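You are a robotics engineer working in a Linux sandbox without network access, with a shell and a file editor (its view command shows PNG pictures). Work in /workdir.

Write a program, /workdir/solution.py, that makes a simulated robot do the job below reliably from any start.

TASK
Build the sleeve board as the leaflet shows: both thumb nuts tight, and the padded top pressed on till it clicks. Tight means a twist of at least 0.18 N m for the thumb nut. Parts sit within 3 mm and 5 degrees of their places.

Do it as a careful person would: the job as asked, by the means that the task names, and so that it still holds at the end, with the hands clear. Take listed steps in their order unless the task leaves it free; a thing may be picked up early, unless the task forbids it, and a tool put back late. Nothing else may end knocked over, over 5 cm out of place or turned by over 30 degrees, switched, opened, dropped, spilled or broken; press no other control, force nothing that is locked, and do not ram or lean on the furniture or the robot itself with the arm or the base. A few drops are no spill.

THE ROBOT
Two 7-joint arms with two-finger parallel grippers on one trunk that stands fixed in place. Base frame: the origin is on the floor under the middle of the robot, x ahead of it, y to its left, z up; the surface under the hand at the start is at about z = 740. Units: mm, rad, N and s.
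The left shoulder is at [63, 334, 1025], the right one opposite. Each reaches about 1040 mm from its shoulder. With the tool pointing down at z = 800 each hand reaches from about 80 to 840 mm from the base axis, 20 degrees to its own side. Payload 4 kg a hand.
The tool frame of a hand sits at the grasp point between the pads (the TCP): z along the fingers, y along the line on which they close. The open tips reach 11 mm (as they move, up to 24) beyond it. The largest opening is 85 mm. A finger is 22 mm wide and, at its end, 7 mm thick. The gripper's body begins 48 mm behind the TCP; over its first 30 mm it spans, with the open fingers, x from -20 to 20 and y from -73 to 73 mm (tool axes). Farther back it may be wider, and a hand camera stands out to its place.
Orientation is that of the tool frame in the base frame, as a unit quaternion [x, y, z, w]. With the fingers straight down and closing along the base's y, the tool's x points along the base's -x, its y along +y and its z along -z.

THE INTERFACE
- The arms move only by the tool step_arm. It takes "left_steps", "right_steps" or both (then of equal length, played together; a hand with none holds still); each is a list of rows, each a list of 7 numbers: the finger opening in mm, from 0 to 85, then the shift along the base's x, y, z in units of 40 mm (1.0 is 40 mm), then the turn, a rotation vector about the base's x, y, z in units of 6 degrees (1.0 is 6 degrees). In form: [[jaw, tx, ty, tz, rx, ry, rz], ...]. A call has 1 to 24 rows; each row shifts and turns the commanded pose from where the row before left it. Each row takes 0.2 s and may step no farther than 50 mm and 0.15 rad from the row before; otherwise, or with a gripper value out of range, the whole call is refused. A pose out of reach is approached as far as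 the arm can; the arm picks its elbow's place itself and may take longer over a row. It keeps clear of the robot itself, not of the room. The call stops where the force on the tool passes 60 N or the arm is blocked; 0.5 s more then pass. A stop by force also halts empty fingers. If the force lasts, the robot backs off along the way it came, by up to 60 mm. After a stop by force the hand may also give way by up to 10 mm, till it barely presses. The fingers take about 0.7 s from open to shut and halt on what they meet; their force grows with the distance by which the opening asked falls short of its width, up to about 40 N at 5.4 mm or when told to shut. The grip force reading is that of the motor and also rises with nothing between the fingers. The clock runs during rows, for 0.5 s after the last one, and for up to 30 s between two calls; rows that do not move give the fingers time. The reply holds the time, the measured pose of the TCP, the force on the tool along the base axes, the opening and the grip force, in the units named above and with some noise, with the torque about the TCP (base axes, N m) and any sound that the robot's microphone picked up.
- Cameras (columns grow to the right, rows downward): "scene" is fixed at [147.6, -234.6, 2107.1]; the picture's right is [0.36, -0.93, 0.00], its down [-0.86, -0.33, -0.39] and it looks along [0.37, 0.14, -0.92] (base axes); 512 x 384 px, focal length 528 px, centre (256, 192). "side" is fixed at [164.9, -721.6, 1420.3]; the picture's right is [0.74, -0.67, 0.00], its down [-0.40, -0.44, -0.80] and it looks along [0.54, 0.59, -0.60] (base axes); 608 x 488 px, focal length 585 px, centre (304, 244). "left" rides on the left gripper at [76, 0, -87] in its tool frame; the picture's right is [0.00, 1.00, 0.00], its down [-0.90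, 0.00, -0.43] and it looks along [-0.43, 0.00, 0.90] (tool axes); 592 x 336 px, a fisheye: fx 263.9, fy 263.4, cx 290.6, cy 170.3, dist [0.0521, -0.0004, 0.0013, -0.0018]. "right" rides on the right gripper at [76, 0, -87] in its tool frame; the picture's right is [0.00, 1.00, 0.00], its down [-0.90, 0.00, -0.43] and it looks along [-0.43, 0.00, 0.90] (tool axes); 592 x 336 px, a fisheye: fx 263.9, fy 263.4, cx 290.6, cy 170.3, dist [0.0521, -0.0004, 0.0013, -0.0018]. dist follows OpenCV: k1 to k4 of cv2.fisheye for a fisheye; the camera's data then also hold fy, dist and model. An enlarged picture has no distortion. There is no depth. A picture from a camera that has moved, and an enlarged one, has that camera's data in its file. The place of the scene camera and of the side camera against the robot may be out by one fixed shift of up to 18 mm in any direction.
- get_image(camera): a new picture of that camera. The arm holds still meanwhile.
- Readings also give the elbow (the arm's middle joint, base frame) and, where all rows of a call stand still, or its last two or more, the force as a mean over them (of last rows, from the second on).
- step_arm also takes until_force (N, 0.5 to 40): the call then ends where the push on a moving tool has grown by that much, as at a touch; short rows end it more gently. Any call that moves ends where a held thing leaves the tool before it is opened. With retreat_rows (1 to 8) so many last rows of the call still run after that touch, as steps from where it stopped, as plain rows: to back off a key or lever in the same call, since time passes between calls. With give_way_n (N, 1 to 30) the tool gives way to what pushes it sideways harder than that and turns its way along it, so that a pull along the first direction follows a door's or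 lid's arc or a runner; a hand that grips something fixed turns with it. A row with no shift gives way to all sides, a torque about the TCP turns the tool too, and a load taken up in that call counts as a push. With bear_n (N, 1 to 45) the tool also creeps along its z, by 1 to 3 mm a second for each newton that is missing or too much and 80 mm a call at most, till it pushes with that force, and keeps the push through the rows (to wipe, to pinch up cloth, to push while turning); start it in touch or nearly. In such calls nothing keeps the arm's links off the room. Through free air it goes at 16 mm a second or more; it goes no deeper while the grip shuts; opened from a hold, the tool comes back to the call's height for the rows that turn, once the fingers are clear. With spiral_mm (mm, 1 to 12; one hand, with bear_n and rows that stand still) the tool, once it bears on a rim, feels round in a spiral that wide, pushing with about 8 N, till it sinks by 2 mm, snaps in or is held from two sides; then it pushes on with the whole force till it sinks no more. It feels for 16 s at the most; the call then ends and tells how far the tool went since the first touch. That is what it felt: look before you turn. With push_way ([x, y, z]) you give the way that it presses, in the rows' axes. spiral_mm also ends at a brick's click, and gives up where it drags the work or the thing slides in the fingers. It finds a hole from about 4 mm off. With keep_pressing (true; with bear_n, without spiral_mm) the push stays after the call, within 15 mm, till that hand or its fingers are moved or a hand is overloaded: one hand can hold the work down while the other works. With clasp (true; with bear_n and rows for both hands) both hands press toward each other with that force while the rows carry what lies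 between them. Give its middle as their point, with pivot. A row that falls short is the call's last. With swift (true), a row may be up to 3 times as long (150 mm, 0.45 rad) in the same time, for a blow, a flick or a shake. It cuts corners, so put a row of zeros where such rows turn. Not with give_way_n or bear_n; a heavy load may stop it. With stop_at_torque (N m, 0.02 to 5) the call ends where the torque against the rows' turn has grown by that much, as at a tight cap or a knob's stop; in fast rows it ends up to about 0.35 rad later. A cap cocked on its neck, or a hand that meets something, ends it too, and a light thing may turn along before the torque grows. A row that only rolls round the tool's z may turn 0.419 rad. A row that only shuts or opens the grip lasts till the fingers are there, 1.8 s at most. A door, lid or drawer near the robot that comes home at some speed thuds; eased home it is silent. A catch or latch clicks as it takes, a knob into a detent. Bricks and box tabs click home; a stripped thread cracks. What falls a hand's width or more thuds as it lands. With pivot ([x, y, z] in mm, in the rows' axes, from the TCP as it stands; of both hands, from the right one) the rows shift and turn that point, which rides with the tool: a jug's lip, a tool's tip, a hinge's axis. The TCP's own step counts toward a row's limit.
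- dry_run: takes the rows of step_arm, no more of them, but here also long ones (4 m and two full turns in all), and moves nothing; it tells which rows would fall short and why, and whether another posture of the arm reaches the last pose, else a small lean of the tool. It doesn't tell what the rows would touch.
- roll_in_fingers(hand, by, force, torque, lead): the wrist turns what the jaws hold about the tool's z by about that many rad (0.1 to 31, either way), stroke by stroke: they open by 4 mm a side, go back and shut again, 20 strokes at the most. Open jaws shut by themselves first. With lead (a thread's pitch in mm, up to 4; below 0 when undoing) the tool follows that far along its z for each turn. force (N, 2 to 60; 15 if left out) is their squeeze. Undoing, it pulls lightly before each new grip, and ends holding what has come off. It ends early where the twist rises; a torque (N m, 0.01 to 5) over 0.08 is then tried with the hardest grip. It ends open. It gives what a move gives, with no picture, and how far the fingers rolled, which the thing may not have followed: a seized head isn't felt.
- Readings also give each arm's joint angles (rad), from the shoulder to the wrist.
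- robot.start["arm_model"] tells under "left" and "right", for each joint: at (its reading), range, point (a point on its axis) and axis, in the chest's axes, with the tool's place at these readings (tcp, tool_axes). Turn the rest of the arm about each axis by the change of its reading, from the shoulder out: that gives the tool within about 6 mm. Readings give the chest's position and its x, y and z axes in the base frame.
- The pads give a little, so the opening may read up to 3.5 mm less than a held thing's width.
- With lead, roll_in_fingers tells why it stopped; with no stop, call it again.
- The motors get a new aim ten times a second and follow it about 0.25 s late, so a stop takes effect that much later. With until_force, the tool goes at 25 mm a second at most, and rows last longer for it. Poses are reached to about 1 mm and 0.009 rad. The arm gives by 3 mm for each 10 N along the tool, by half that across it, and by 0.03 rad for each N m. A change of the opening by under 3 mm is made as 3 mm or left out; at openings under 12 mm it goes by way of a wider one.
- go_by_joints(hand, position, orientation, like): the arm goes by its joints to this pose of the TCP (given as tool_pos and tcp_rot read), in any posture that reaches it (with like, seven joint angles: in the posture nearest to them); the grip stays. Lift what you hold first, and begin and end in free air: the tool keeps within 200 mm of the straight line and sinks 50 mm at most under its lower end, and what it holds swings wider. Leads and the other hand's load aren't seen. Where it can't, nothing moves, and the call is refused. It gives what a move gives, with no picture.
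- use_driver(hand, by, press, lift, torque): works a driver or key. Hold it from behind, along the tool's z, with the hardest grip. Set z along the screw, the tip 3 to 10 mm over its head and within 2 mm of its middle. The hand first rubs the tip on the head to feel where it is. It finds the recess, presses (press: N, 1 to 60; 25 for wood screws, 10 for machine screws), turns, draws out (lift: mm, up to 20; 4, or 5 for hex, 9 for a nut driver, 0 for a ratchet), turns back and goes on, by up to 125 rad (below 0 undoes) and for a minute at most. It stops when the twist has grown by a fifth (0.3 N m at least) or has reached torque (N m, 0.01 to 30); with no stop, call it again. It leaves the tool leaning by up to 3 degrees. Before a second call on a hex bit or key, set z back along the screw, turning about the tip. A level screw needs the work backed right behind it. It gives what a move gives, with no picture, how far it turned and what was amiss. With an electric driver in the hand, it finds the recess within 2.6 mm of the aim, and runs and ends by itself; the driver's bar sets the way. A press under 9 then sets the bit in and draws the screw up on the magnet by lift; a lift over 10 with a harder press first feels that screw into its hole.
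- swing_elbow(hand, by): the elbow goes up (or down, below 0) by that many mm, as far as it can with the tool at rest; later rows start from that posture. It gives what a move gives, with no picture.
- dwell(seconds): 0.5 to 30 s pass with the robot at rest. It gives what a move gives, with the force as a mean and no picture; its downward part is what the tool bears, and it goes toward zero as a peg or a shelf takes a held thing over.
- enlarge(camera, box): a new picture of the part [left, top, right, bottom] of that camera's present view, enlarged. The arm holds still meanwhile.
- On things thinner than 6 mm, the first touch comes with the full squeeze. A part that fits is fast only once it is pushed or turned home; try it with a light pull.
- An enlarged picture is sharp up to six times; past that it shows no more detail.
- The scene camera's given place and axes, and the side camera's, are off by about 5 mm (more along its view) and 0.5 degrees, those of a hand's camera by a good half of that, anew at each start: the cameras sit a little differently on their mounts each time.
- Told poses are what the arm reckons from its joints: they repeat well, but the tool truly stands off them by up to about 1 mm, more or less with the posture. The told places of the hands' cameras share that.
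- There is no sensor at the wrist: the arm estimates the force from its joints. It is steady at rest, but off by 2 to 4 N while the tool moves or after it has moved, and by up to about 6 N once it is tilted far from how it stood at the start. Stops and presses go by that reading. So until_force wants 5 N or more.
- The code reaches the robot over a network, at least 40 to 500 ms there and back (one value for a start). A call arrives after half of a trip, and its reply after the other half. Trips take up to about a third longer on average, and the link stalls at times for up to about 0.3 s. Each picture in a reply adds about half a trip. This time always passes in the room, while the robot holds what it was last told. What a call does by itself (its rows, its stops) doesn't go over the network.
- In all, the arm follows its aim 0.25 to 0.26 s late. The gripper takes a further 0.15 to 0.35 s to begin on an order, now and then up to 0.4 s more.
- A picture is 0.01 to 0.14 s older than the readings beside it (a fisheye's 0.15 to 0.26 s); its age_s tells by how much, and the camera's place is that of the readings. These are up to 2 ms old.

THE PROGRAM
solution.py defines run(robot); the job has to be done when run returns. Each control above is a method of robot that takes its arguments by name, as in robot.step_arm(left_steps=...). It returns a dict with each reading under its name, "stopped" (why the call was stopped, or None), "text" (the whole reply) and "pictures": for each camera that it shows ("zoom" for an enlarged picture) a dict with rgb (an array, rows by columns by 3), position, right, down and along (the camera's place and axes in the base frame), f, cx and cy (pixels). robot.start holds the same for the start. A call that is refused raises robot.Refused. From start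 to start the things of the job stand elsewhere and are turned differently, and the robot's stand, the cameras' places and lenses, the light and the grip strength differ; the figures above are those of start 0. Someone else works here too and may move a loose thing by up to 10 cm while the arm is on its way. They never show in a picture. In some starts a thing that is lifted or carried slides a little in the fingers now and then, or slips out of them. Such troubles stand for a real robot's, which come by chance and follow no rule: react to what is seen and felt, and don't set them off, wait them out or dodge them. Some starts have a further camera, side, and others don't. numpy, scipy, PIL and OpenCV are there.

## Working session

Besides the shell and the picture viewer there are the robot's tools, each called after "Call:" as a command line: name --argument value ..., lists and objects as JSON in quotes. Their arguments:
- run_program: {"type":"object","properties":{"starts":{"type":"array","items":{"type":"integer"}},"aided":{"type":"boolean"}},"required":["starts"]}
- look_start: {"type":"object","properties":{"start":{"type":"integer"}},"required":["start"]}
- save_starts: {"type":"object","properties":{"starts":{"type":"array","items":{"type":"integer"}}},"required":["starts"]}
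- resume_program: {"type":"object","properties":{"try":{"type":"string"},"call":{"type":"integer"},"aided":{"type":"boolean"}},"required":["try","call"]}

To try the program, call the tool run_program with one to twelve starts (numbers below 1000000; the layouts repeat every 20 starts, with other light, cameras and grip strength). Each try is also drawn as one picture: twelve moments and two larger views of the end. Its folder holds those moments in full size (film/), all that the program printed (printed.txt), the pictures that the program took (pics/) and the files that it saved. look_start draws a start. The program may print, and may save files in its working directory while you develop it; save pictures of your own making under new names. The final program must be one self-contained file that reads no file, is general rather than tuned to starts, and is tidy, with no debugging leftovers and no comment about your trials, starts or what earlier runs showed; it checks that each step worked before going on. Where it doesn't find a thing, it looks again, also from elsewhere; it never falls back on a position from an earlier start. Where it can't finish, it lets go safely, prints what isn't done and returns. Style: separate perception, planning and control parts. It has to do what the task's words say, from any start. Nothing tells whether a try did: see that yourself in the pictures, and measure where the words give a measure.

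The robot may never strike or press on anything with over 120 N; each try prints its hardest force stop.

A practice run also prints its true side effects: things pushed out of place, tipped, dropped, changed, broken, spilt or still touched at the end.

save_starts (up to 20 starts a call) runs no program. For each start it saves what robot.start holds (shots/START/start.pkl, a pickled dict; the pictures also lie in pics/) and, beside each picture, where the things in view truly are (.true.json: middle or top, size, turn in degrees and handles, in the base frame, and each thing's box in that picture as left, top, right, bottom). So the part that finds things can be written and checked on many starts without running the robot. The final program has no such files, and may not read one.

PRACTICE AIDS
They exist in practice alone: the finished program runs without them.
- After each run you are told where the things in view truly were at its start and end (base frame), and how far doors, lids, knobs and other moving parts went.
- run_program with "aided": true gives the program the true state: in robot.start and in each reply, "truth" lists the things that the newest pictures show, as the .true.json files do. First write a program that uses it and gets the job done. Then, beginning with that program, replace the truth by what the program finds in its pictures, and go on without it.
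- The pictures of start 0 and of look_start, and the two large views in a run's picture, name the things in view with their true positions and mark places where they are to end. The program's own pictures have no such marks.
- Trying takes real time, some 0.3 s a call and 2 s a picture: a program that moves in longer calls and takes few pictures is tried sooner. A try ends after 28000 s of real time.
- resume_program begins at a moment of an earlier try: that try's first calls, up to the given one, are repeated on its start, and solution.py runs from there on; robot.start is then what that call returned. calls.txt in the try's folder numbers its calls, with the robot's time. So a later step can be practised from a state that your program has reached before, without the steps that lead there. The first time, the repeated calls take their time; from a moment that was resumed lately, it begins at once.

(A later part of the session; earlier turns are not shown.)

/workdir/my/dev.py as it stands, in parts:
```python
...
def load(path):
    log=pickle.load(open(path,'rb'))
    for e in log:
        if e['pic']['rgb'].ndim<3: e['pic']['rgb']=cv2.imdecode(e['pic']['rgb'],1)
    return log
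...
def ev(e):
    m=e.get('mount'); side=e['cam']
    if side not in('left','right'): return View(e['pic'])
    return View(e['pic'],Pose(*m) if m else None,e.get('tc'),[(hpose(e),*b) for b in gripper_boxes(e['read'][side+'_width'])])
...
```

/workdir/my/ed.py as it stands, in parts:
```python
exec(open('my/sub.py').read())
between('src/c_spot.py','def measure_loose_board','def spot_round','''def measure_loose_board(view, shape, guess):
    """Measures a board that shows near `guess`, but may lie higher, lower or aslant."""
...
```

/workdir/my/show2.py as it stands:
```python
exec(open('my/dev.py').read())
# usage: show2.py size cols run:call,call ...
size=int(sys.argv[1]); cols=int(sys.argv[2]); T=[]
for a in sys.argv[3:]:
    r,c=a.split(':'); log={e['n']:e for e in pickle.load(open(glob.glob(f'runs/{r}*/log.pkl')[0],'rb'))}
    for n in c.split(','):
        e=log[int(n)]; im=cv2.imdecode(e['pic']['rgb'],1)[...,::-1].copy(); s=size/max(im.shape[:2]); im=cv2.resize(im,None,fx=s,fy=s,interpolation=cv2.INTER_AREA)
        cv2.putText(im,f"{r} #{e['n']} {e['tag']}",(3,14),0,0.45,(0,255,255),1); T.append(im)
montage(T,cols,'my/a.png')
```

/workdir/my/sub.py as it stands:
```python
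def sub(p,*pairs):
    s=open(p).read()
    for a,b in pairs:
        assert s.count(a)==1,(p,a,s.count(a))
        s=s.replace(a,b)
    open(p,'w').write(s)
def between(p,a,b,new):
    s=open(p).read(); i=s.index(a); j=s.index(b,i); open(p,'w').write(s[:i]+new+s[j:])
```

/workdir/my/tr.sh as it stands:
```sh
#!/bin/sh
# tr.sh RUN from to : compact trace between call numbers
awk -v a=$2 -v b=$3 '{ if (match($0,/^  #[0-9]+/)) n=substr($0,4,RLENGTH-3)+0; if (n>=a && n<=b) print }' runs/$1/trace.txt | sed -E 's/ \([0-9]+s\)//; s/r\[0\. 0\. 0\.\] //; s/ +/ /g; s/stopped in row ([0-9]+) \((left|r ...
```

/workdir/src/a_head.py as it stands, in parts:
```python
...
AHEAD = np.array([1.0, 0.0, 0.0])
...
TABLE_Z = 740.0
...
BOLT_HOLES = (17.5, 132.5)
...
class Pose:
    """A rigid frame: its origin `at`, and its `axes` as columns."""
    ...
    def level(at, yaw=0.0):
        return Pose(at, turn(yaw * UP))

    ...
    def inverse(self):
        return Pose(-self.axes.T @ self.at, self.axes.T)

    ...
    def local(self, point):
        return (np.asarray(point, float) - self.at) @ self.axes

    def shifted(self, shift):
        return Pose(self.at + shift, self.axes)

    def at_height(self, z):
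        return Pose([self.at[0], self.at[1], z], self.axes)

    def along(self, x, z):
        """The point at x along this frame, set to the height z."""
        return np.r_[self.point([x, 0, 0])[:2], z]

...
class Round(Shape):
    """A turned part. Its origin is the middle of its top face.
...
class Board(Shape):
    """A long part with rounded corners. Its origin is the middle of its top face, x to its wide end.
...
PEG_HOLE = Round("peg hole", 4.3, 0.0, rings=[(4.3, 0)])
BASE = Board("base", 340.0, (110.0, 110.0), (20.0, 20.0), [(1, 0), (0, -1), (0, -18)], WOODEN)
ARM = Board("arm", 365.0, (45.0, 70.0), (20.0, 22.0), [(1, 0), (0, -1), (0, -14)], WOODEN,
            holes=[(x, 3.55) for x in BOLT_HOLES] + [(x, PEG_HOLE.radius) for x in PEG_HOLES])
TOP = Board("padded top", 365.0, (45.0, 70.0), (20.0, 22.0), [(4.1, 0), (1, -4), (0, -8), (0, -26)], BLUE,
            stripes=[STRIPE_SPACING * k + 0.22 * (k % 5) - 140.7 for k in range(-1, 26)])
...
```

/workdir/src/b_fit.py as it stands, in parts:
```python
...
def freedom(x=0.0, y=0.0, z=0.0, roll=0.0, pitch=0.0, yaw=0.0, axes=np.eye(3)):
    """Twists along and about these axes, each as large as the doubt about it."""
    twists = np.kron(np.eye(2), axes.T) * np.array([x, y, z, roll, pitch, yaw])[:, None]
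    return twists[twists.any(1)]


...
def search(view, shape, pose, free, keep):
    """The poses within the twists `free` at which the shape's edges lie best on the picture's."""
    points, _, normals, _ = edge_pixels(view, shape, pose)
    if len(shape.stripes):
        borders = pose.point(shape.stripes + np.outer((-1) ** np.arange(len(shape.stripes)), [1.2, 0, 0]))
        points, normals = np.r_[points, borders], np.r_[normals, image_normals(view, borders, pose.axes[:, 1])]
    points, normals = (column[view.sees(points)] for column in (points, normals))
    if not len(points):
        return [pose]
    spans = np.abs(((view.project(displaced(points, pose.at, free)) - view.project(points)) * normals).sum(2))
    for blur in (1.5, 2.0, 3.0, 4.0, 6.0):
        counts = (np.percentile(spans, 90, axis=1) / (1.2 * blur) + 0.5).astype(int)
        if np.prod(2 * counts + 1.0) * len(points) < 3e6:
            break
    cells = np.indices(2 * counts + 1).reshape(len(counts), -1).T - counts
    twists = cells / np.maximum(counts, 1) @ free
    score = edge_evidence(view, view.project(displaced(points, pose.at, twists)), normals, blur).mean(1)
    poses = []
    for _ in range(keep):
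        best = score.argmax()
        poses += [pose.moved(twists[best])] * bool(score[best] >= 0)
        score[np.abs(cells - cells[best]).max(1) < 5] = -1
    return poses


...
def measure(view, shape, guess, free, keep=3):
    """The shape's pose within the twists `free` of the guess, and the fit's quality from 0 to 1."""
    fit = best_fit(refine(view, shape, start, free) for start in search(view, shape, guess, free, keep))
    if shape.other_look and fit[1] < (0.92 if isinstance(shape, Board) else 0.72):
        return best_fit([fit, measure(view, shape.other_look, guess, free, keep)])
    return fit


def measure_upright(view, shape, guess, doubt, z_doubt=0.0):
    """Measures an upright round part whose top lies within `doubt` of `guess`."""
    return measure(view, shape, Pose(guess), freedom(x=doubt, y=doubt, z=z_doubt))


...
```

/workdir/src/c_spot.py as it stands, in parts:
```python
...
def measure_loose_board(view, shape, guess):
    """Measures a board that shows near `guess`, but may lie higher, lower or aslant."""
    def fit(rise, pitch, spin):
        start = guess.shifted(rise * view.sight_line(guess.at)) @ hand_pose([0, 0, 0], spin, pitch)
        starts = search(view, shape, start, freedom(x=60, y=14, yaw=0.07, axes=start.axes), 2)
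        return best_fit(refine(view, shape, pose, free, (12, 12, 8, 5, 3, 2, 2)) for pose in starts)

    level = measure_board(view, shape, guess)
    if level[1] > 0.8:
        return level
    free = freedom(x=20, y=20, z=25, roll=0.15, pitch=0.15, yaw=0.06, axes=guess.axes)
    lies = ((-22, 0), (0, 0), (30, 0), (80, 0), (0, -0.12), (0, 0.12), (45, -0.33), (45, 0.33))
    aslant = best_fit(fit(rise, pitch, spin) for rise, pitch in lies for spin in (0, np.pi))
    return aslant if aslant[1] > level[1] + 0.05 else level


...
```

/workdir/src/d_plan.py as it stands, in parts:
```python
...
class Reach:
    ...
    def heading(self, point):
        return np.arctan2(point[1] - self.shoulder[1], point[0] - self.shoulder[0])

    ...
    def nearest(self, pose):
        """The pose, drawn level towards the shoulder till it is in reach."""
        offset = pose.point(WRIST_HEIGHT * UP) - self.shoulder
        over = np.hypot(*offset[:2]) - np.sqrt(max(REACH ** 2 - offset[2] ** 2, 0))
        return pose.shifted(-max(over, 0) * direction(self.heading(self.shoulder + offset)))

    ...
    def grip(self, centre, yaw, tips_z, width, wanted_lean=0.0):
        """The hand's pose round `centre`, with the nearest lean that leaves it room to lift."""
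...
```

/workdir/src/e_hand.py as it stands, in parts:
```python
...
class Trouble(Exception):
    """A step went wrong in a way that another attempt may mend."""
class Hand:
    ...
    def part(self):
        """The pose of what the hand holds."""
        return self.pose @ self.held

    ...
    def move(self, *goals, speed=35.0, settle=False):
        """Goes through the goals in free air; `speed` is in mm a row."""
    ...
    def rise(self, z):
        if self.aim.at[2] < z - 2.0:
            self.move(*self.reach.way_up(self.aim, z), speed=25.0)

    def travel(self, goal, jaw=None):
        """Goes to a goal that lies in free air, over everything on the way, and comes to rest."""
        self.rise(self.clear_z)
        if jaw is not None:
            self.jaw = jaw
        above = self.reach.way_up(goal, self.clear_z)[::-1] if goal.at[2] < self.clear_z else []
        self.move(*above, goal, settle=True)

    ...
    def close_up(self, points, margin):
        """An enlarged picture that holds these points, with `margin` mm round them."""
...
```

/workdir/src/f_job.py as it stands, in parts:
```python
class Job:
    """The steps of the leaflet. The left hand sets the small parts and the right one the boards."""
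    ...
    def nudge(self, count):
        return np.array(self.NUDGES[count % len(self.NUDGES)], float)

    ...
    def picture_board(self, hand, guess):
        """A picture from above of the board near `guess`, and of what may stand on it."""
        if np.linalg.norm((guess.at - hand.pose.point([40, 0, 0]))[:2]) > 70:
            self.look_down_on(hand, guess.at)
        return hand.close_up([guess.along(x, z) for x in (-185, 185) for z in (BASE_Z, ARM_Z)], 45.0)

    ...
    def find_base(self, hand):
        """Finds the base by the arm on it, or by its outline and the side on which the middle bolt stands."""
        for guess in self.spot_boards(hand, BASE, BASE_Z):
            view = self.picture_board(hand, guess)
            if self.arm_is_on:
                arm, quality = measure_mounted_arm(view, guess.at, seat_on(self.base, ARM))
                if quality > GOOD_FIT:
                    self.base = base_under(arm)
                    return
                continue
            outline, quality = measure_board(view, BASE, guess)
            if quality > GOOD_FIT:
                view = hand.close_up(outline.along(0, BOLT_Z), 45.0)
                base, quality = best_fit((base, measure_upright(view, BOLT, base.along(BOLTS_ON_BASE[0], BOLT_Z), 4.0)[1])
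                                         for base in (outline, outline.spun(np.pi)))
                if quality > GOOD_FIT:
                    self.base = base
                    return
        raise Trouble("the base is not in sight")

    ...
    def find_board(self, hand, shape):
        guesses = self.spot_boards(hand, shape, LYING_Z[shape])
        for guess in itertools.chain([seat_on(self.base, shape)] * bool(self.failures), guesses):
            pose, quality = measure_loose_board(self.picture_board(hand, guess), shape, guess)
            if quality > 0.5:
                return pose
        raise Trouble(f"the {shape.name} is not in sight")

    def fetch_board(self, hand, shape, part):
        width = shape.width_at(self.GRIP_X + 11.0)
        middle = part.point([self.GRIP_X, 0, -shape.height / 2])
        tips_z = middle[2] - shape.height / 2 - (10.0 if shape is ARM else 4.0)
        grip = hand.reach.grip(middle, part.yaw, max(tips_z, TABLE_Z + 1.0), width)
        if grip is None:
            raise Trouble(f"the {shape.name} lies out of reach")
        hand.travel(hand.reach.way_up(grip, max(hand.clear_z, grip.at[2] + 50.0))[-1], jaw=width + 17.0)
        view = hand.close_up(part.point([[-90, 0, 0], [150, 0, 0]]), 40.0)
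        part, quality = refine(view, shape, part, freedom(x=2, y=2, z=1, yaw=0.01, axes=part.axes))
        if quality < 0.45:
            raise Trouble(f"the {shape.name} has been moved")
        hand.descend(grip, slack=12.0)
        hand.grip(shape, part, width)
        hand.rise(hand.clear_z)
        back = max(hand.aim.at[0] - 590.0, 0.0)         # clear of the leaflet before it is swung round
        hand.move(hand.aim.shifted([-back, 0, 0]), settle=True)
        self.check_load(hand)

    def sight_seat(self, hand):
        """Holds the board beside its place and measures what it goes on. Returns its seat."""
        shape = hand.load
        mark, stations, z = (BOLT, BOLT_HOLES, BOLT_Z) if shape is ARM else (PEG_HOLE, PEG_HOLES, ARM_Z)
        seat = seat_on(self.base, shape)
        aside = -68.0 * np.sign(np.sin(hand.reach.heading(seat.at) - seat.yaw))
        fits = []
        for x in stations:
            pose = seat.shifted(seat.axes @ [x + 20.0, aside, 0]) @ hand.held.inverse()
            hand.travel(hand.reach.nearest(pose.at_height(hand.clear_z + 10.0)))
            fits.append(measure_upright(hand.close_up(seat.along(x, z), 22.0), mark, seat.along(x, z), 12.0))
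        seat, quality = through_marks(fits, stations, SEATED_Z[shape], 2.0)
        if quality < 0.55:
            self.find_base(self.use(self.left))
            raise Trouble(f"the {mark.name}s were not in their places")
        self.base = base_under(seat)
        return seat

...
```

```bash
cd /workdir && python3 my/show2.py 400 4 018_start2104:196,198 018_start2113:194,196; my/tr.sh 018_start2104 176 204 200; echo; my/tr.sh 018_start2113 172 200 200
```

```text
 #176 365.8 fetch_board<fit_board r [760.5,-419.8,912.0] F[-1.3,0.8,-1.8] w59.6 j0.21 
 #177 368.2 fetch_board<fit_board r [589.7,-419.7,911.2] F[0.3,0.8,-2.8] w59.6 j0.26 
 #178 pic right measure_load<check_load
 = measure_held ['padded top'] ([-13.12 -0. 10.69] r[ 0.05 -1.21 -0.3 ] 0.97)
drop padded top
 #179 372.3 fit_board r [587.1,-197.8,915.3] F[-0.1,-0.5,0.2] w80.4 j-1.45 
the padded top: FORCED DROP
 #180 374.6 look_down_on<picture_board r [596.6,-106.7,1050.3] F[-0.4,0.4,-1.2] w85.1 j-1.39 
 #181 pic right picture_board<find_board
 = measure_loose_board ['padded top'] ([572.67 -77. 875.07] r[ 0. 0. 49.85] 0.21)
 #182 384.9 scene<spot_boards r [351.7,-559.6,1000.3] F[-1.3,0.6,-1.4] w85.1 j0.12 
 #183 pic scene scene<spot_boards
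 = spot_board ['padded top'] ([ 584. -260. 786.] r[ 0. 0. 111.] 0.85)
 #184 389.9 look_down_on<spot_boards r [588.7,-301.5,1050.0] F[-1.1,1.2,-0.5] w85.1 j-1.31 
 #185 pic right spot_boards<find_board
 = spot_board ['padded top'] ([ 588. -232. 786.] r[ 0. 0. 111.] 0.84)
 #186 pic right picture_board<find_board
 = measure_loose_board ['padded top'] ([ 593.99 -256.37 828.78] r[ 19.44 -9.58 112.92] 0.88)
 #187 399.3 fetch_board<fit_board r [585.9,-243.3,910.5] F[-0.5,1.1,-0.5] w76.4 j-1.12 
 #188 pic right fetch_board<fit_board
 = refine ['padded top'] ([ 593.79 -255.83 829. ] r[ 19.44 -9.59 112.96] 0.88)
 #189 400.5 fetch_board<fit_board r [586.7,-241.1,910.8] F[-0.7,0.4,-0.4] w76.4 j-1.12 
 #190 405.1 fetch_board<fit_board r until=7.0 [587.4,-241.6,822.4] F[-1.0,-0.6,-0.4] w76.4 j-1.09 
 #191 407.1 fetch_board<fit_board r [587.5,-241.6,822.9] F[-0.9,-0.6,-0.2] w59.6 j-1.09 
 #192 408.8 fetch_board<fit_board r [587.9,-241.3,917.0] F[-0.1,0.8,0.1] w59.6 j-1.13 
 #193 410.1 fetch_board<fit_board r [587.8,-241.3,916.7] F[-0.1,0.9,0.5] w59.6 j-1.13 
 #194 pic right measure_load<check_load
 = measure_held ['padded top'] ([-15.74 0. 5.94] r[ 0.43 -18.27 0.06] 1.00)
 #195 414.6 sight_seat<fit_board r [555.3,21.0,927.1] F[0.4,0.2,-0.9] w59.6 j-2.84 
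 #196 pic right sight_seat<fit_board
 = measure_upright ['peg hole'] ([628.19 -15.14 849. ] 0.00)
 #197 417.1 sight_seat<fit_board r [471.1,-87.4,926.9] F[0.2,-0.6,-1.4] w59.6 j-2.57 
 #198 pic right sight_seat<fit_board
 = measure_upright ['peg hole'] ([ 496.66 -155.65 849. ] 0.44)
 #199 422.0 use<sight_seat r [540.2,-429.2,959.0] F[0.7,1.6,-0.2] w59.6 j0.10 
 #200 pic scene scene<spot_boards
 = spot_board ['base'] ([560. -68. 758.] r[ 0. 0. 48.] 0.82)
 #201 428.4 look_down_on<spot_boards l [584.8,-34.8,1050.0] F[-0.9,-0.5,0.4] w85.1 j-1.57 
 #202 pic left spot_boards<find_base
 = spot_board ['base'] ([580. -68. 758.] r[ 0. 0. 48.] 0.79)
 #203 pic left picture_board<find_base
 = measure_mounted_arm [] ([578.02 -70.89 849. ] r[ 0. 0. 48.02] 0.86)
the padded top: the peg holes were not in their places
 #204 434.4 use<fit_board l [349.4,559.9,1000.0] F[-0.4,0.4,-0.9] w85.1 j-0.02 

 #172 402.9 fetch_board<fit_board r [694.6,-384.8,776.1] F[0.0,0.2,0.0] w59.6 j0.51 
 #173 405.2 fetch_board<fit_board r [694.7,-384.6,914.1] F[0.0,-0.5,1.2] w59.6 j0.46 
 #174 407.4 fetch_board<fit_board r [590.0,-384.4,913.1] F[0.9,0.0,0.3] w59.6 j0.55 
 #175 pic right measure_load<check_load
 = measure_held ['padded top'] ([-14.21 -0. 10.54] r[-0.02 -0.15 0.32] 1.00)
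drop padded top
 #176 411.6 fit_board r [625.1,-127.7,916.2] F[-1.1,-1.4,0.5] w80.5 j-0.77 
the padded top: FORCED DROP
 #177 414.2 look_down_on<picture_board r [649.3,-64.7,1049.7] F[-0.4,-0.1,-0.1] w85.1 j-1.40 
 #178 pic right picture_board<find_board
 = measure_loose_board ['padded top'] ([641.45 -6.35 856.43] r[ 2.17 0.49 112.78] 0.25)
 #179 426.0 scene<spot_boards r [349.7,-561.1,1000.5] F[-0.1,-0.4,0.7] w85.1 j0.28 
 #180 pic scene scene<spot_boards
 = spot_board ['padded top'] ([ 612. -204. 786.] r[ 0. 0. 141.] 0.90)
 #181 431.3 look_down_on<spot_boards r [621.3,-242.0,1049.7] F[-1.1,-0.7,2.5] w85.1 j-1.17 
 #182 pic right spot_boards<find_board
 = spot_board ['padded top'] ([ 608. -216. 786.] r[ 0. 0. 141.] 0.84)
 #183 pic right picture_board<find_board
 = measure_loose_board ['padded top'] ([ 603.91 -207.85 778.13] r[ -2.41 7.1 141.36] 0.84)
 #184 441.7 fetch_board<fit_board r [594.4,-200.5,910.6] F[-0.3,0.3,-0.2] w76.3 j-0.53 
 #185 pic right fetch_board<fit_board
 = refine ['padded top'] ([ 604.66 -209.01 780.58] r[ -2.4 7.11 141.65] 0.65)
 #186 443.5 fetch_board<fit_board r [593.5,-201.3,910.8] F[0.0,-0.9,1.1] w76.3 j-0.53 
 #187 449.2 fetch_board<fit_board r until=7.0 [593.4,-201.4,792.9] F[-0.6,-1.6,1.8] w76.3 j-0.45 
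 #188 451.6 fetch_board<fit_board r until=7.0 [594.0,-201.6,765.8] F[-0.7,-0.3,1.3] w76.3 j-0.42 
 #189 453.8 fetch_board<fit_board r [593.8,-201.8,766.2] F[-0.5,0.5,2.7] w59.6 j-0.42 
 #190 456.1 fetch_board<fit_board r [593.9,-201.2,911.0] F[0.1,-0.1,0.7] w59.6 j-0.52 
 #191 457.7 fetch_board<fit_board r [590.4,-201.2,910.4] F[0.7,0.6,-0.3] w59.6 j-0.52 
 #192 pic right measure_load<check_load
 = measure_held ['padded top'] ([-36.17 0.04 11.98] r[ 0.95 3.14 -0.19] 0.73)
 #193 462.1 sight_seat<fit_board r [533.9,74.3,920.8] F[0.5,-1.2,-0.7] w59.6 j-1.49 
 #194 pic right sight_seat<fit_board
 = measure_upright ['peg hole'] ([620.75 48.52 849. ] 0.59)
 #195 465.5 sight_seat<fit_board r [608.5,-103.0,920.3] F[-1.5,-1.6,0.3] w59.6 j-1.14 
 #196 pic right sight_seat<fit_board
 = measure_upright ['peg hole'] ([ 689.04 -132.45 849. ] 0.47)
 #197 469.2 use<sight_seat r [540.4,-429.5,959.7] F[-0.8,-0.2,-0.2] w59.6 j0.31 
 #198 pic scene scene<spot_boards
 = spot_board ['base'] ([652. 20. 758.] r[ 0. 0. 108.] 0.62)
 #199 475.1 look_down_on<spot_boards l [650.4,65.2,1050.1] F[-2.2,1.8,-0.3] w85.1 j-1.57 
 #200 pic left spot_boards<find_base
 = spot_board ['base'] ([616. 0. 758.] r[ 0. 0. 117.] 0.54)
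```

View /workdir/my/a.png

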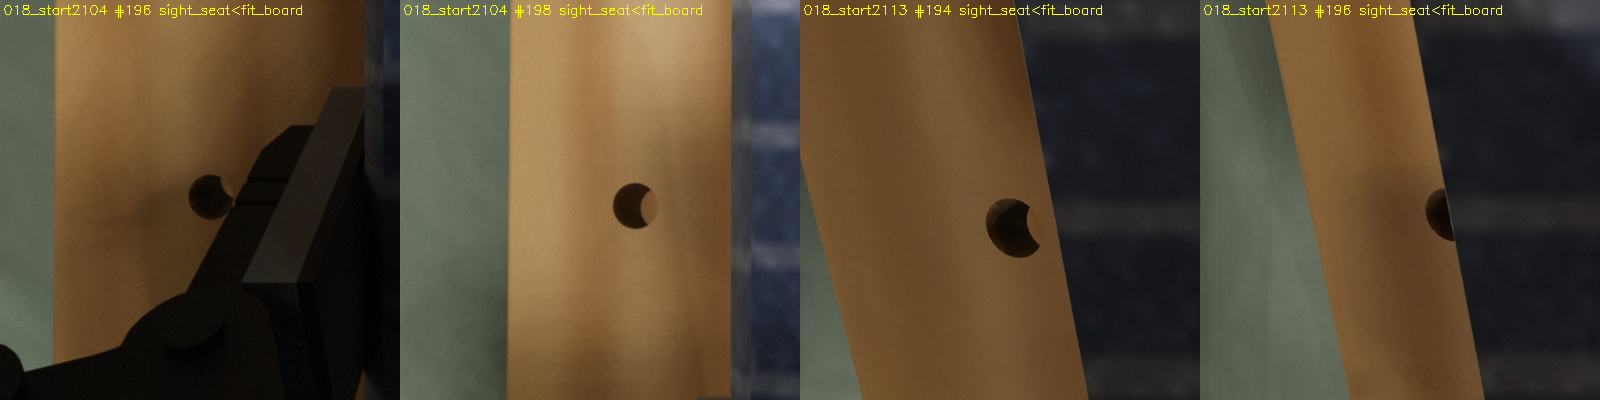

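```bash
cd /workdir && my/tr.sh 018_start2113 200 240 170 | grep -v "pic " ; cat runs/018_start2113/printed.txt | tail -12
```

```text
 = spot_board ['base'] ([616. 0. 758.] r[ 0. 0. 117.] 0.54)
 = measure_mounted_arm [] ([647.3 -21.35 849. ] r[ 0. 0. 112.68] 0.91)
the padded top: the peg holes were not in their places
 #202 483.2 use<fit_board l [349.6,560.3,1000.7] F[-1.4,-0.3,0.1] w85.1 j-0.14 
 #203 488.1 sight_seat<fit_board r [534.3,74.2,920.4] F[0.6,-0.3,-1.3] w59.6 j-1.49 
 = measure_upright ['peg hole'] ([621.24 48.45 849. ] 0.72)
 #205 491.6 sight_seat<fit_board r [608.9,-103.2,920.3] F[-1.3,-0.5,0.0] w59.6 j-1.15 
 = measure_upright ['peg hole'] ([ 689.04 -132.58 849. ] 0.44)
 #207 495.2 use<sight_seat r [540.4,-429.7,959.0] F[0.3,-0.2,0.2] w59.6 j0.31 
 = spot_board ['base'] ([652. 20. 758.] r[ 0. 0. 108.] 0.61)
 #209 501.1 look_down_on<spot_boards l [649.4,64.8,1050.5] F[0.0,2.3,-1.1] w85.1 j-1.57 
 = spot_board ['base'] ([616. 0. 758.] r[ 0. 0. 117.] 0.54)
 = measure_mounted_arm [] ([647.3 -21.35 849. ] r[ 0. 0. 112.68] 0.91)
the padded top: the peg holes were not in their places
 #212 508.6 use<fit_board l [348.8,560.8,999.3] F[-0.1,0.1,-3.0] w85.1 j-0.13 
 #213 513.1 sight_seat<fit_board r [534.5,74.2,921.6] F[-0.7,0.3,-0.6] w59.6 j-1.50 
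 = measure_upright ['peg hole'] ([621.17 48.95 849. ] 0.66)
 #215 516.5 sight_seat<fit_board r [609.1,-102.9,921.7] F[-0.8,-0.3,-1.0] w59.6 j-1.15 
 = measure_upright ['peg hole'] ([ 689.42 -132.56 849. ] 0.47)
 #217 520.2 use<sight_seat r [540.9,-429.6,960.2] F[0.7,0.3,-1.3] w59.6 j0.29 
 = spot_board ['base'] ([652. 20. 758.] r[ 0. 0. 108.] 0.61)
 #219 526.1 look_down_on<spot_boards l [650.1,63.4,1049.8] F[-1.3,1.1,0.0] w85.1 j-1.57 
 = spot_board ['base'] ([616. 0. 758.] r[ 0. 0. 117.] 0.55)
 = measure_mounted_arm [] ([647.3 -21.35 849. ] r[ 0. 0. 112.68] 0.92)
the padded top: the peg holes were not in their places
 #222 533.5 use<fit_board l [349.5,560.4,1000.6] F[-0.6,0.3,-2.7] w85.1 j-0.15 
 #223 538.0 sight_seat<fit_board r [533.5,74.3,921.2] F[-1.0,-1.6,-0.8] w59.6 j-1.51 
 = measure_upright ['peg hole'] ([621.13 48.19 849. ] 0.72)
 #225 541.5 sight_seat<fit_board r [607.7,-102.8,921.1] F[-1.0,-0.9,-0.6] w59.6 j-1.16 
 = measure_upright ['peg hole'] ([ 686.43 -133.98 849. ] 0.56)
 #227 544.7 fit_board r [634.2,12.0,886.7] F[0.2,-0.5,-1.1] w59.6 j-1.45 
 = measure_held ['padded top'] ([-36.6 0.04 12.34] r[1.3 3.02 0.17] 0.75)
 #229 547.4 lower<fit_board r [634.5,12.1,884.3] F[0.6,-2.1,-1.3] w59.6 j-1.45 
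 #230 548.9 lower<fit_board r [634.8,12.3,883.5] F[1.3,-1.8,5.5] w59.6 j-1.45 
 #231 550.5 lower<fit_board r [634.8,12.3,883.5] F[-0.6,-1.5,13.2] w59.6 j-1.45 
 #232 552.0 lower<fit_board r [634.9,12.4,883.5] F[-6.0,-4.4,22.0] w59.6 j-1.45 
the padded top: the right hand fell short
 #233 553.5 sight_seat<fit_board r [633.8,11.9,894.1] F[0.1,-0.3,-2.2] w59.6 j-1.48 
 #234 554.6 sight_seat<fit_board r [634.7,12.0,911.5] F[0.8,-0.8,-3.4] w59.6 j-1.47 
 #235 557.0 sight_seat<fit_board r [538.2,78.5,921.7] F[0.2,-0.2,-0.8] w59.6 j-1.56 
 = measure_upright ['peg hole'] ([621.12 48.6 849. ] 0.62)
 #237 560.4 sight_seat<fit_board r [602.6,-102.6,922.3] F[1.2,1.6,-1.2] w59.6 j-1.20 
 = measure_upright ['peg hole'] ([ 688.66 -132.55 849. ] 0.56)
 #239 563.7 fit_board r [634.8,12.5,887.4] F[-0.4,1.3,-0.5] w59.6 j-1.44 
 = measure_held ['padded top'] ([-36.63 0.04 11.6 ] r[1.49 3.01 0.37] 0.75)
the padded top: the right hand fell short
GAVE UP the padded top
pressing the top home: the padded top is not under the fingers
pressing the top home: the padded top is not under the fingers
pressing the top home: the padded top is not under the fingers
pressing the top home: the padded top is not under the fingers
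pressing the top home: the padded top is not under the fingers
pressing the top home: the padded top is not under the fingers
pressing the top home: the padded top is not under the fingers
GAVE UP pressing the top home
The sleeve board is built.
real 719 {'step_arm': 558, 'get_image': 22, 'enlarge': 71, 'go_by_joints': 2}
```

```bash
cd /workdir && python3 my/show2.py 520 3 018_start2113:183,185,192,201,228,175
```

```text
(no output)
```

View /workdir/my/a.png

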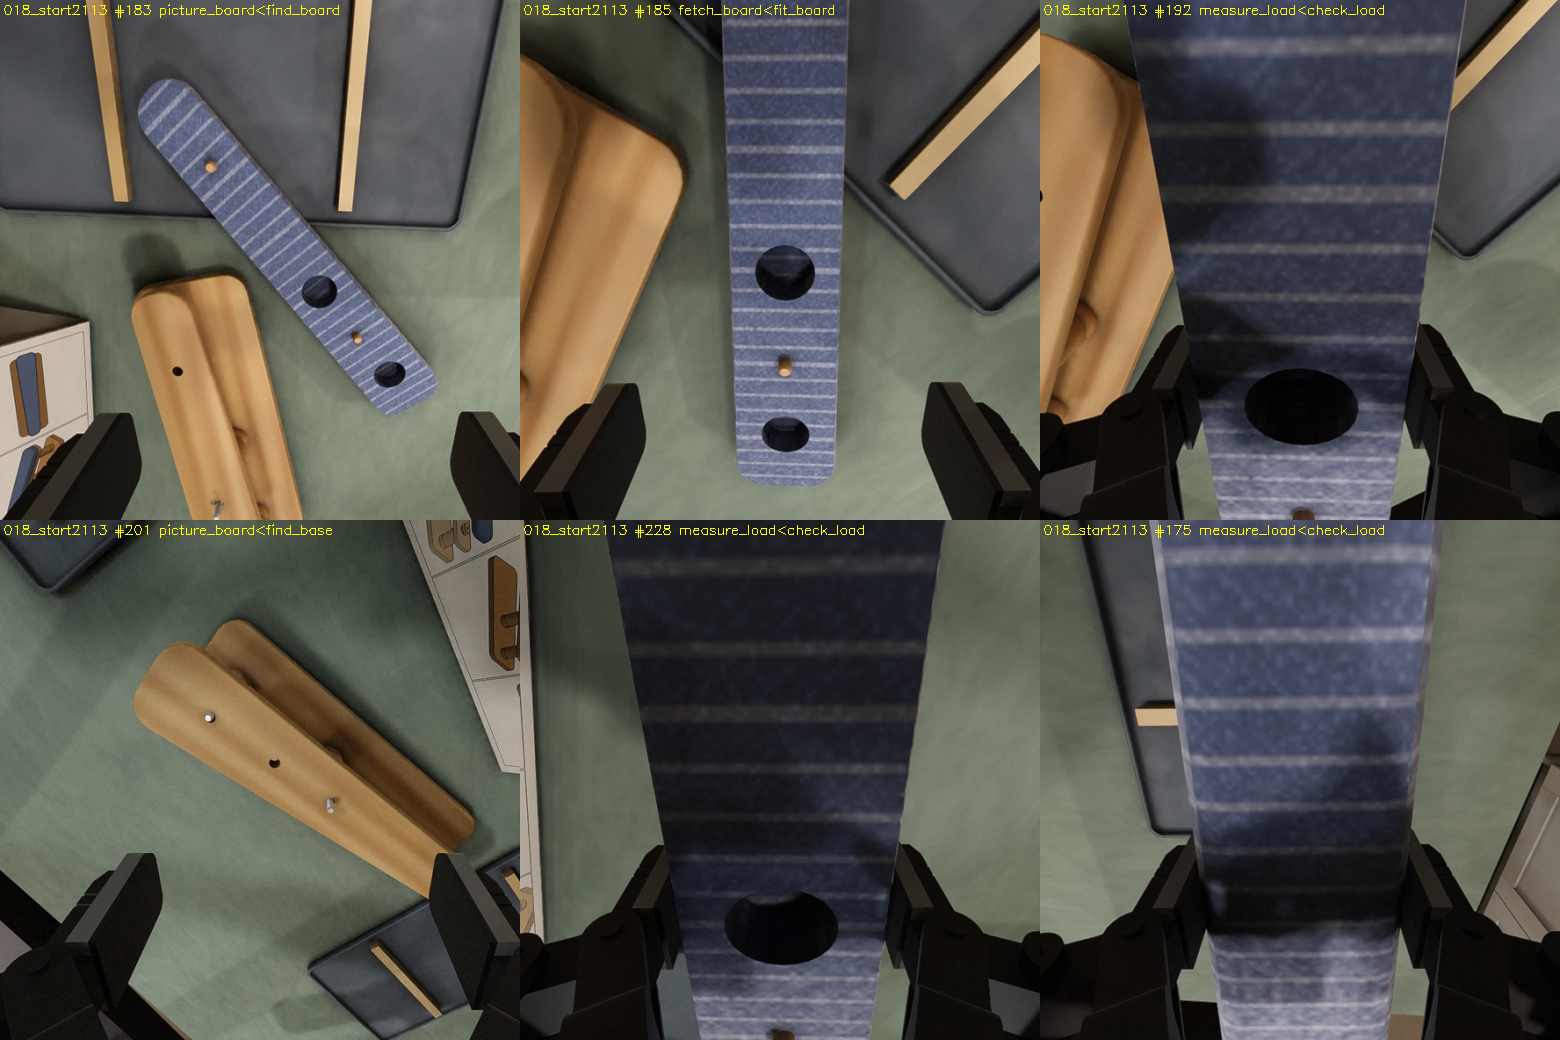

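```bash
cd /workdir && cat my/dev.py; cat my/trace.py | head -70; cat my/t37.py
```

```text
import pickle,glob,sys,time
for f in sorted(glob.glob('/workdir/src/[a-e]_*.py')): exec(compile(open(f).read(),f,'exec'))
np.set_printoptions(precision=3,suppress=True,linewidth=200)
def overlay(view,items,size=None):
    im=np.clip(view.rgb,0,255).astype(np.uint8)[...,::-1].copy()
    for shape,pose in items:
        _,px,_,_=edge_pixels(view,shape,pose)
        for p in px[view.inside(px)]: cv2.circle(im,(int(round(p[0]*16)),int(round(p[1]*16))),14,(255,0,255),-1,cv2.LINE_AA,4)
    return im
def crop(view,im,P,half,size=400):
    c=view.project(np.array(P,float)); h=half*view.scale(np.array(P,float)); s=size/(2*h)
    M=np.array([[s,0,size/2-s*c[0]],[0,s,size/2-s*c[1]]]); return cv2.warpAffine(im,M,(size,size),flags=cv2.INTER_CUBIC)
def montage(t,cols,out):
    H=max(i.shape[0] for i in t); W=max(i.shape[1] for i in t)
    t=[np.pad(i,((0,H-i.shape[0]),(0,W-i.shape[1]),(0,0))) for i in t]
    while len(t)%cols: t.append(t[0]*0)
    cv2.imwrite(out,np.vstack([np.hstack(t[k:k+cols]) for k in range(0,len(t),cols)]))
def load(path):
    log=pickle.load(open(path,'rb'))
    for e in log:
        if e['pic']['rgb'].ndim<3: e['pic']['rgb']=cv2.imdecode(e['pic']['rgb'],1)
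    return log
def hpose(e,side=None):
    side=side or e['cam']; r=e['read']
    return Pose(r[side+'_tool_pos'],Rotation.from_quat(r[side+'_tcp_rot']).as_matrix()@TOOL_IN_HAND)
def ev(e):
    m=e.get('mount'); side=e['cam']
    if side not in('left','right'): return View(e['pic'])
    return View(e['pic'],Pose(*m) if m else None,e.get('tc'),[(hpose(e),*b) for b in gripper_boxes(e['read'][side+'_width'])])
import json
def truth(s):
    seen={}
    for f in glob.glob(f'shots/{s%20}/pics/*.true.json'):
        for th in json.load(open(f))['things']: seen.setdefault(th['name'],{})[tuple(th['centre'])]=th
    return {k:list(v.values()) for k,v in seen.items()}


# ---- dev tracing
import pickle as _pk, time as _time, sys as _sys
_ARM={'left': {'at': [-0.5702, 0.62832, -1.2802, 1.55718, 0.6072, 1.41319, 2.38656], 'range': [[-3.05433, 3.05433], [-2.19911, 2.19911], [-3.05433, 3.05433], [0.03491, 2.53073], [-3.05433, 3.05433], [-2.04204, 2.04204], [-3.05433, 3.05433]], 'point': [[60.0, 330.0, -128.4], [57.1, 334.5, 0.0], [157.7, 406.6, 170.2], [258.7, 469.2, 344.0], [405.3, 323.8, 314.8], [481.4, 252.0, 298.1], [481.2, 252.0, 130.6]], 'axis': [[0.0, 0.0, -1.0], [-0.5398, 0.8418, 0.0], [0.4947, 0.3172, 0.8091], [0.4978, 0.6596, -0.5631], [0.7189, -0.677, -0.1575], [0.6856, 0.728, 0.0005], [0.0, 0.0007, -1.0]], 'slides': [False, False, False, False, False, False, False], 'tcp': [481.2, 252.1, -11.4], 'tool_axes': [[-1.0, 0.0005, 0.0], [0.0005, 1.0, 0.0007], [0.0, 0.0007, -1.0]]}, 'right': {'at': [0.03875, 0.58975, -0.64525, 1.30359, 0.34627, 1.36188, 2.46598], 'range': [[-3.05433, 3.05433], [-2.19911, 2.19911], [-3.05433, 3.05433], [0.03491, 2.53073], [-3.05433, 3.05433], [-2.04204, 2.04204], [-3.05433, 3.05433]], 'point': [[60.0, -330.0, -128.4], [60.2, -335.4, 0.0], [177.4, -337.2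, 174.8], [290.9, -327.7, 351.8], [446.8, -195.6, 310.3], [527.6, -130.8, 288.2], [527.0, -130.5, 120.7]], 'axis': [[0.0, 0.0, 1.0], [-0.0388, 0.9992, 0.0], [-0.5557, -0.0216, -0.8311], [-0.5304, 0.779, 0.3344], [-0.7642, -0.6101, 0.2092], [-0.6235, 0.7818, 0.0027], [0.0031, -0.001, 1.0]], 'slides': [False, False, False, False, False, False, False], 'tcp': [526.6, -130.4, -21.3], 'tool_axes': [[-1.0, 0.0024, 0.0031], [0.0025, 1.0, 0.001], [-0.0031, 0.001, -1.0]]}}
_LOG=[]; _JOB=[None]
def _stack():
    f=_sys._getframe(2); o=[]
    while f:
        if type(f.f_locals.get('self')).__name__=='Job' and f.f_code.co_name not in('attempt','build','<genexpr>'): o.append(f.f_code.co_name)
        f=f.f_back
    return '<'.join(o[:2])
class _Traced:
    def __init__(s,r):
        s._r=r; s.start=dict(r.start); s.Refused=r.Refused; s.n=0; s.last=r.start; s.tag=''; s.tt={}
        if 'left' not in s.start.get('pictures',{}):
            s.start=dict(r.dwell(seconds=0.5)); s.start['arm_model']=r.start.get('arm_model',_ARM); s.start['pictures']={c:r.get_image(camera=c)['pictures'][c] for c in('left','right')}
    def __getattr__(s,name):
        f=getattr(s._r,name)
        def g(**kw):
            t0=_time.time(); r=f(**kw); s.n+=1; dt=_time.time()-t0; s.tt[name]=s.tt.get(name,0)+dt; tag=_stack()
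            if 'time' in r:
                s.last=r
                h=kw.get('hand') or ('left' if 'left_steps' in kw else 'right' if 'right_steps' in kw else getattr(s,'h','left')); s.h=h
                o=' '.join(f'{k[:5]}={v}' for k,v in kw.items() if not k.endswith('_steps') and k!='hand')
                extra={k:v for k,v in r.items() if k not in s.start and 'joints allow' not in k and k!='truth' and 'mean force' not in k and not k.startswith('stopped')}
                st=str(r['stopped'] or '').replace('the force on the tool changed by as much as was asked','TOUCH').split('; the commanded')[0]
                print(f"  #{s.n} {r['time']} ({dt:.0f}s) {tag} {name[:4]} {h[0]} {o} {r[h+'_tool_pos']} F{r[h+'_ft_force']} Tz{r[h+'_wrist_torque'][2]} w{r[h+'_width']} j{r[h+'_joint angles'][6]:.2f}",extra or '',st)
            for c,p in r.get('pictures',{}).items():
                q=dict(p); q['rgb']=cv2.imencode('.png',p['rgb'])[1]; J=_JOB[0]; H=getattr(J,kw.get('camera',''),None) if kw.get('camera') in('left','right') else None
                pp=lambda x:None if x is None else (x.at.copy(),x.axes.copy())
                _LOG.append(dict(n=s.n,tag=tag,cam=kw.get('camera'),pic=q,read={k:v for k,v in s.last.items() if k not in('pictures','arm_model','truth')},
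                    truth=r.get('truth'),mount=pp(H.mount) if H else None,held=pp(H.held) if H and H.load else None,load=H.load.name if H and H.load else None,tc=H.table_colour if H else None,base=pp(J.base)))
                print(f"  #{s.n} pic {kw.get('camera')} ({dt:.0f}s) {tag}")
            return r
        return g
def _fmt(x):
    if isinstance(x,Pose): return f'{x.at} r{np.round(np.degrees(Rotation.from_matrix(x.axes).as_rotvec()),2)}'
    if isinstance(x,(Round,Board,Toppled)): return x.name+'~'*isinstance(x,Toppled)
    if isinstance(x,(tuple,list)): return '('+' '.join(_fmt(y) for y in x)+')'
    if isinstance(x,float): return '%.2f'%x
    return str(x).replace('\n','') if isinstance(x,(np.ndarray,str,int,bool,np.bool_,type(None))) else ''
_depth=[0]
def _watch(name):
    f=globals()[name]
    def g(*a,**k):
        _depth[0]+=1
        try: r=f(*a,**k)
        finally: _depth[0]-=1
        if _depth[0]==0: print('     =',name,[_fmt(x) for x in a if isinstance(x,(Round,Board,Toppled))],_fmt(r))
        return r
    globals()[name]=g
for _n in _WATCH if '_WATCH' in globals() else 'measure spot_toppled_parts plan_setting_aside refine measure_mounted_arm measure_upright measure_board measure_held identify spot_board spot_small_parts solve_mount plan_base_move free_room measure_loose_board has_entered'.split():
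    if _n in globals(): _watch(_n)
_init=Job.__init__
def _i(s,r): _JOB[0]=s; _init(s,r)
Job.__init__=_i
_run=run
def run(robot):
    _so=_sys.stdout; _sys.stdout=open('trace.txt','w',buffering=1)
    try: _run2(robot)
    finally:
        _sys.stdout.close(); _sys.stdout=_so
        print(''.join(l[:160].rstrip()+'\n' for l in open('trace.txt') if not l.startswith('  ')),end='')
def _run2(robot):
    np.set_printoptions(precision=2,suppress=True,linewidth=2000)
    T=_Traced(robot); t0=_time.time()
    try: _run(T)
    finally:
        _pk.dump(_LOG,open('log.pkl','wb')); print('real',round(_time.time()-t0),{k:round(v) for k,v in T.tt.items()})
__name__='x'; exec(open('my/t33.py').read())
fmt=lambda p:f'{np.round(p.at)} y{np.degrees(p.yaw):.0f} t{np.degrees(p.tilt):.0f}'
for r in sorted(glob.glob('runs/015*'))[int(sys.argv[1])::2]:
    log=load(r+'/log.pkl'); B=[]
    for l in open(r+'/trace.txt'):
        m=re.match(r'landed (sleeve board arm|padded top) (\[.*\]) (\S+) (\S+)',l)
        if m: B.append((ARM if 'arm' in m[1] else TOP,np.array(eval(m[2])),float(m[3]),float(m[4])))
    I=[i for i,e in enumerate(log) if e['tag']=='picture_board' and e['cam']=='right']
    for i,(sh,c,yaw,tilt) in zip(I,B):
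        base=Pose(*log[i]['base'])
        g0,s0=spot_board(ev(log[i-2]),sh,LYING_Z[sh],base); g,s=spot_board(ev(log[i-1]),sh,LYING_Z[sh],base); t0=time.time()
        p,q=measure_loose_board(ev(log[i]),sh,g)
        print(r[-4:],log[i]['n'],sh.name[:3],c,yaw,tilt,f'scene {s0:.2f} {(g0.at-c)[:2].round()} over {s:.2f} {(g.at-c)[:2].round()} {np.degrees(g.yaw):.0f} ->',(p.point([0,0,-7 if sh is ARM else -18])-c).round(1),np.degrees(Rotation.from_matrix(p.axes).as_euler('ZYX')).round(),f'q{q:.2f} {time.time()-t0:.0f}s',flush=True)
```

```bash
cd /workdir && cat > my/t42.py <<'E'
exec(open('my/dev.py').read())
log={e['n']:e for e in load('runs/018_start2113/log.pkl')}
v=ev(log[183]); p,q=measure_loose_board(v,TOP,Pose.level([608,-216,786],np.radians(141))); print(p.at,q)
for r in (13,14,14.5,15,15.5,16,17):
    P=Round("pocket",r,0,rings=[(r,0)])
    print(r,[(p.local(f[0].at).round(1),round(f[1],2)) for f in (measure(v,P,p@Pose([x,0,0]),freedom(x=15,y=6,z=8,axes=p.axes)) for x in BOLT_HOLES)])
log={e['n']:e for e in load('runs/018_start2104/log.pkl')}
v=ev(log[186]); p,q=measure_loose_board(v,TOP,Pose.level([588,-232,786],np.radians(111))); print(p.at,q)
P=Round("pocket",15,0,rings=[(15,0)])
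print([(p.local(f[0].at).round(1),round(f[1],2)) for f in (measure(v,P,p@Pose([x,0,0]),freedom(x=15,y=6,z=8,axes=p.axes)) for x in BOLT_HOLES)])
E
python3 my/t42.py
```

```text
[ 603.914 -207.845  778.128] 0.8392282958199357
13 [(array([20.8,  3.3, -2.8]), 0.8), (array([101.5,  13. ,  42.2]), 0.94)]
14 [(array([ 4.1, 10.7, 33.7]), 1.0), (array([109.2,  10.3,  31.8]), 1.0)]
14.5 [(array([ 7.7,  8.3, 24.4]), 1.0), (array([115.4,   8.1,  23.3]), 1.0)]
15 [(array([11.3,  5.9, 14.9]), 1.0), (array([121.7,   5.8,  14.7]), 1.0)]
15.5 [(array([15.2,  3.3,  4.8]), 1.0), (array([129.5,   3. ,   3.9]), 1.0)]
16 [(array([19.4,  0.5, -6. ]), 1.0), (array([136.6,   0.5,  -5.8]), 1.0)]
17 [(array([ 26.5,  -4.3, -24.6]), 1.0), (array([148.8,  -3.8, -22.6]), 1.0)]
[ 593.994 -256.373  828.783] 0.8810289389067524
[(array([16.3,  2.2, -5.4]), 0.59), (array([140.4,  -3.3,  -9.9]), 0.54)]
```

```bash
cd /workdir && cat > /tmp/e1.py <<'E'
exec(open('my/sub.py').read())
sub('src/a_head.py',('BASE = Board("base"','POCKET = Round("pocket", 15.7, 0.0, rings=[(15.7, 0)])\nBASE = Board("base"'))
sub('src/b_fit.py',("""    for blur in (1.5, 2.0, 3.0, 4.0, 6.0):
""","""    for blur in (1.5, 2.0, 3.0, 4.0, 6.0, 9.0):
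"""),("""            break
    cells =""","""            break
    else:
        return [pose]
    cells ="""))
sub('src/c_spot.py',("""    return aslant if aslant[1] > level[1] + 0.05 else level
""",'''    return aslant if aslant[1] > max(level[1] + 0.05, 0.7) else level


def shows_pockets(view, top):
    """Whether the padded top at this pose shows the pockets that it has underneath for the nuts."""
    free = freedom(x=15, y=6, z=8, axes=top.axes)
    return all(measure(view, POCKET, top @ Pose(x * AHEAD), free)[1] > 0.85 for x in BOLT_HOLES)
'''))
sub('src/f_job.py',("""            pose, quality = measure_loose_board(self.picture_board(hand, guess), shape, guess)
            if quality > 0.5:
                return pose
""","""            view = self.picture_board(hand, guess)
            pose, quality = measure_loose_board(view, shape, guess)
            if quality > 0.5:
                if shape is TOP and shows_pockets(view, pose):
                    raise Trouble("it lies upside down")
                return pose
"""),
("""        grip = hand.reach.grip(middle, part.yaw, max(tips_z, TABLE_Z + 1.0), width)
""","""        grip = hand.reach.grip(middle, part.yaw, max(tips_z, TABLE_Z + 1.0), width, -np.arcsin(part.axes[2, 0]))
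"""),
("""        hand.rise(hand.clear_z)
        back =""","""        hand.rise(hand.clear_z)
        if hand.part.tilt > 0.05:
            hand.move(hand.reach.nearest(Pose.level(hand.part.at, hand.part.yaw) @ hand.held.inverse()))
        back ="""),
("""        fits = []
        for x in stations:
            pose = seat.shifted(seat.axes @ [x + 20.0, aside, 0]) @ hand.held.inverse()
            hand.travel(hand.reach.nearest(pose.at_height(hand.clear_z + 10.0)))
            fits.append(measure_upright(hand.close_up(seat.along(x, z), 22.0), mark, seat.along(x, z), 12.0))
""","""        beside = (seat.shifted(aside * seat.axes[:, 1]) @ hand.held.inverse()).at_height(hand.clear_z + 10.0)
        fits = []
        for place in (seat.along(x, z) for x in stations):
            shift = [beside.local(place)[0] + 33.0, 0.0] + 20.0 * self.nudge(self.failures)
            hand.travel(hand.reach.nearest(beside.shifted(seat.axes[:, :2] @ shift)))
            fits.append(measure_upright(hand.close_up(place, 22.0), mark, place, 12.0))
"""))
E
python3 /tmp/e1.py && grep -h "measure_held \['\(padded top\|arm\)" runs/01[34]*/trace.txt | sed -E 's/.*r\[ *[-0-9.]+ +([-0-9.]+).*/\1/' | sort -n | awk '{a[NR]=$1} END{print a[1],a[5],a[10],a[int(NR/2)],a[NR-10],a[NR-5],a[NR]}'; grep -h -A0 "measure_upright \['peg hole" runs/01[34]*/trace.txt | awk '{print $NF}' | sort | head -20 | tr '\n' ' '
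```

```text
-4.04 -3.43 -3.04 -0.05 1.84 3.38 4.19
-- -- -- -- -- -- -- -- -- -- -- -- -- -- -- -- -- -- -- -- 
```

```bash
cd /workdir && cat > /tmp/e2.py <<'E'
exec(open('my/sub.py').read())
sub('src/f_job.py',("""        aside = -68.0 * np.sign(np.sin(hand.reach.heading(seat.at) - seat.yaw))
""","""        along, outward = 14.0 * self.nudge(self.failures)
        aside = (68.0 + abs(outward)) * np.sign(np.sin(seat.yaw - hand.reach.heading(seat.at)))
"""),("""            shift = [beside.local(place)[0] + 33.0, 0.0] + 20.0 * self.nudge(self.failures)
            hand.travel(hand.reach.nearest(beside.shifted(seat.axes[:, :2] @ shift)))
""","""            hand.travel(hand.reach.nearest(beside.shifted((beside.local(place)[0] + 33.0 + along) * seat.axes[:, 0])))
"""))
E
python3 /tmp/e2.py && cat > my/x_boards.py <<'E'
_DROPS = {ARM: ["carry"], TOP: ["carry"]}
_KEEP = lambda name: True
Job.ATTEMPTS = 8
E
my/build.sh my/x_rec.py my/x_boards.py
```

```text
(no output)
```

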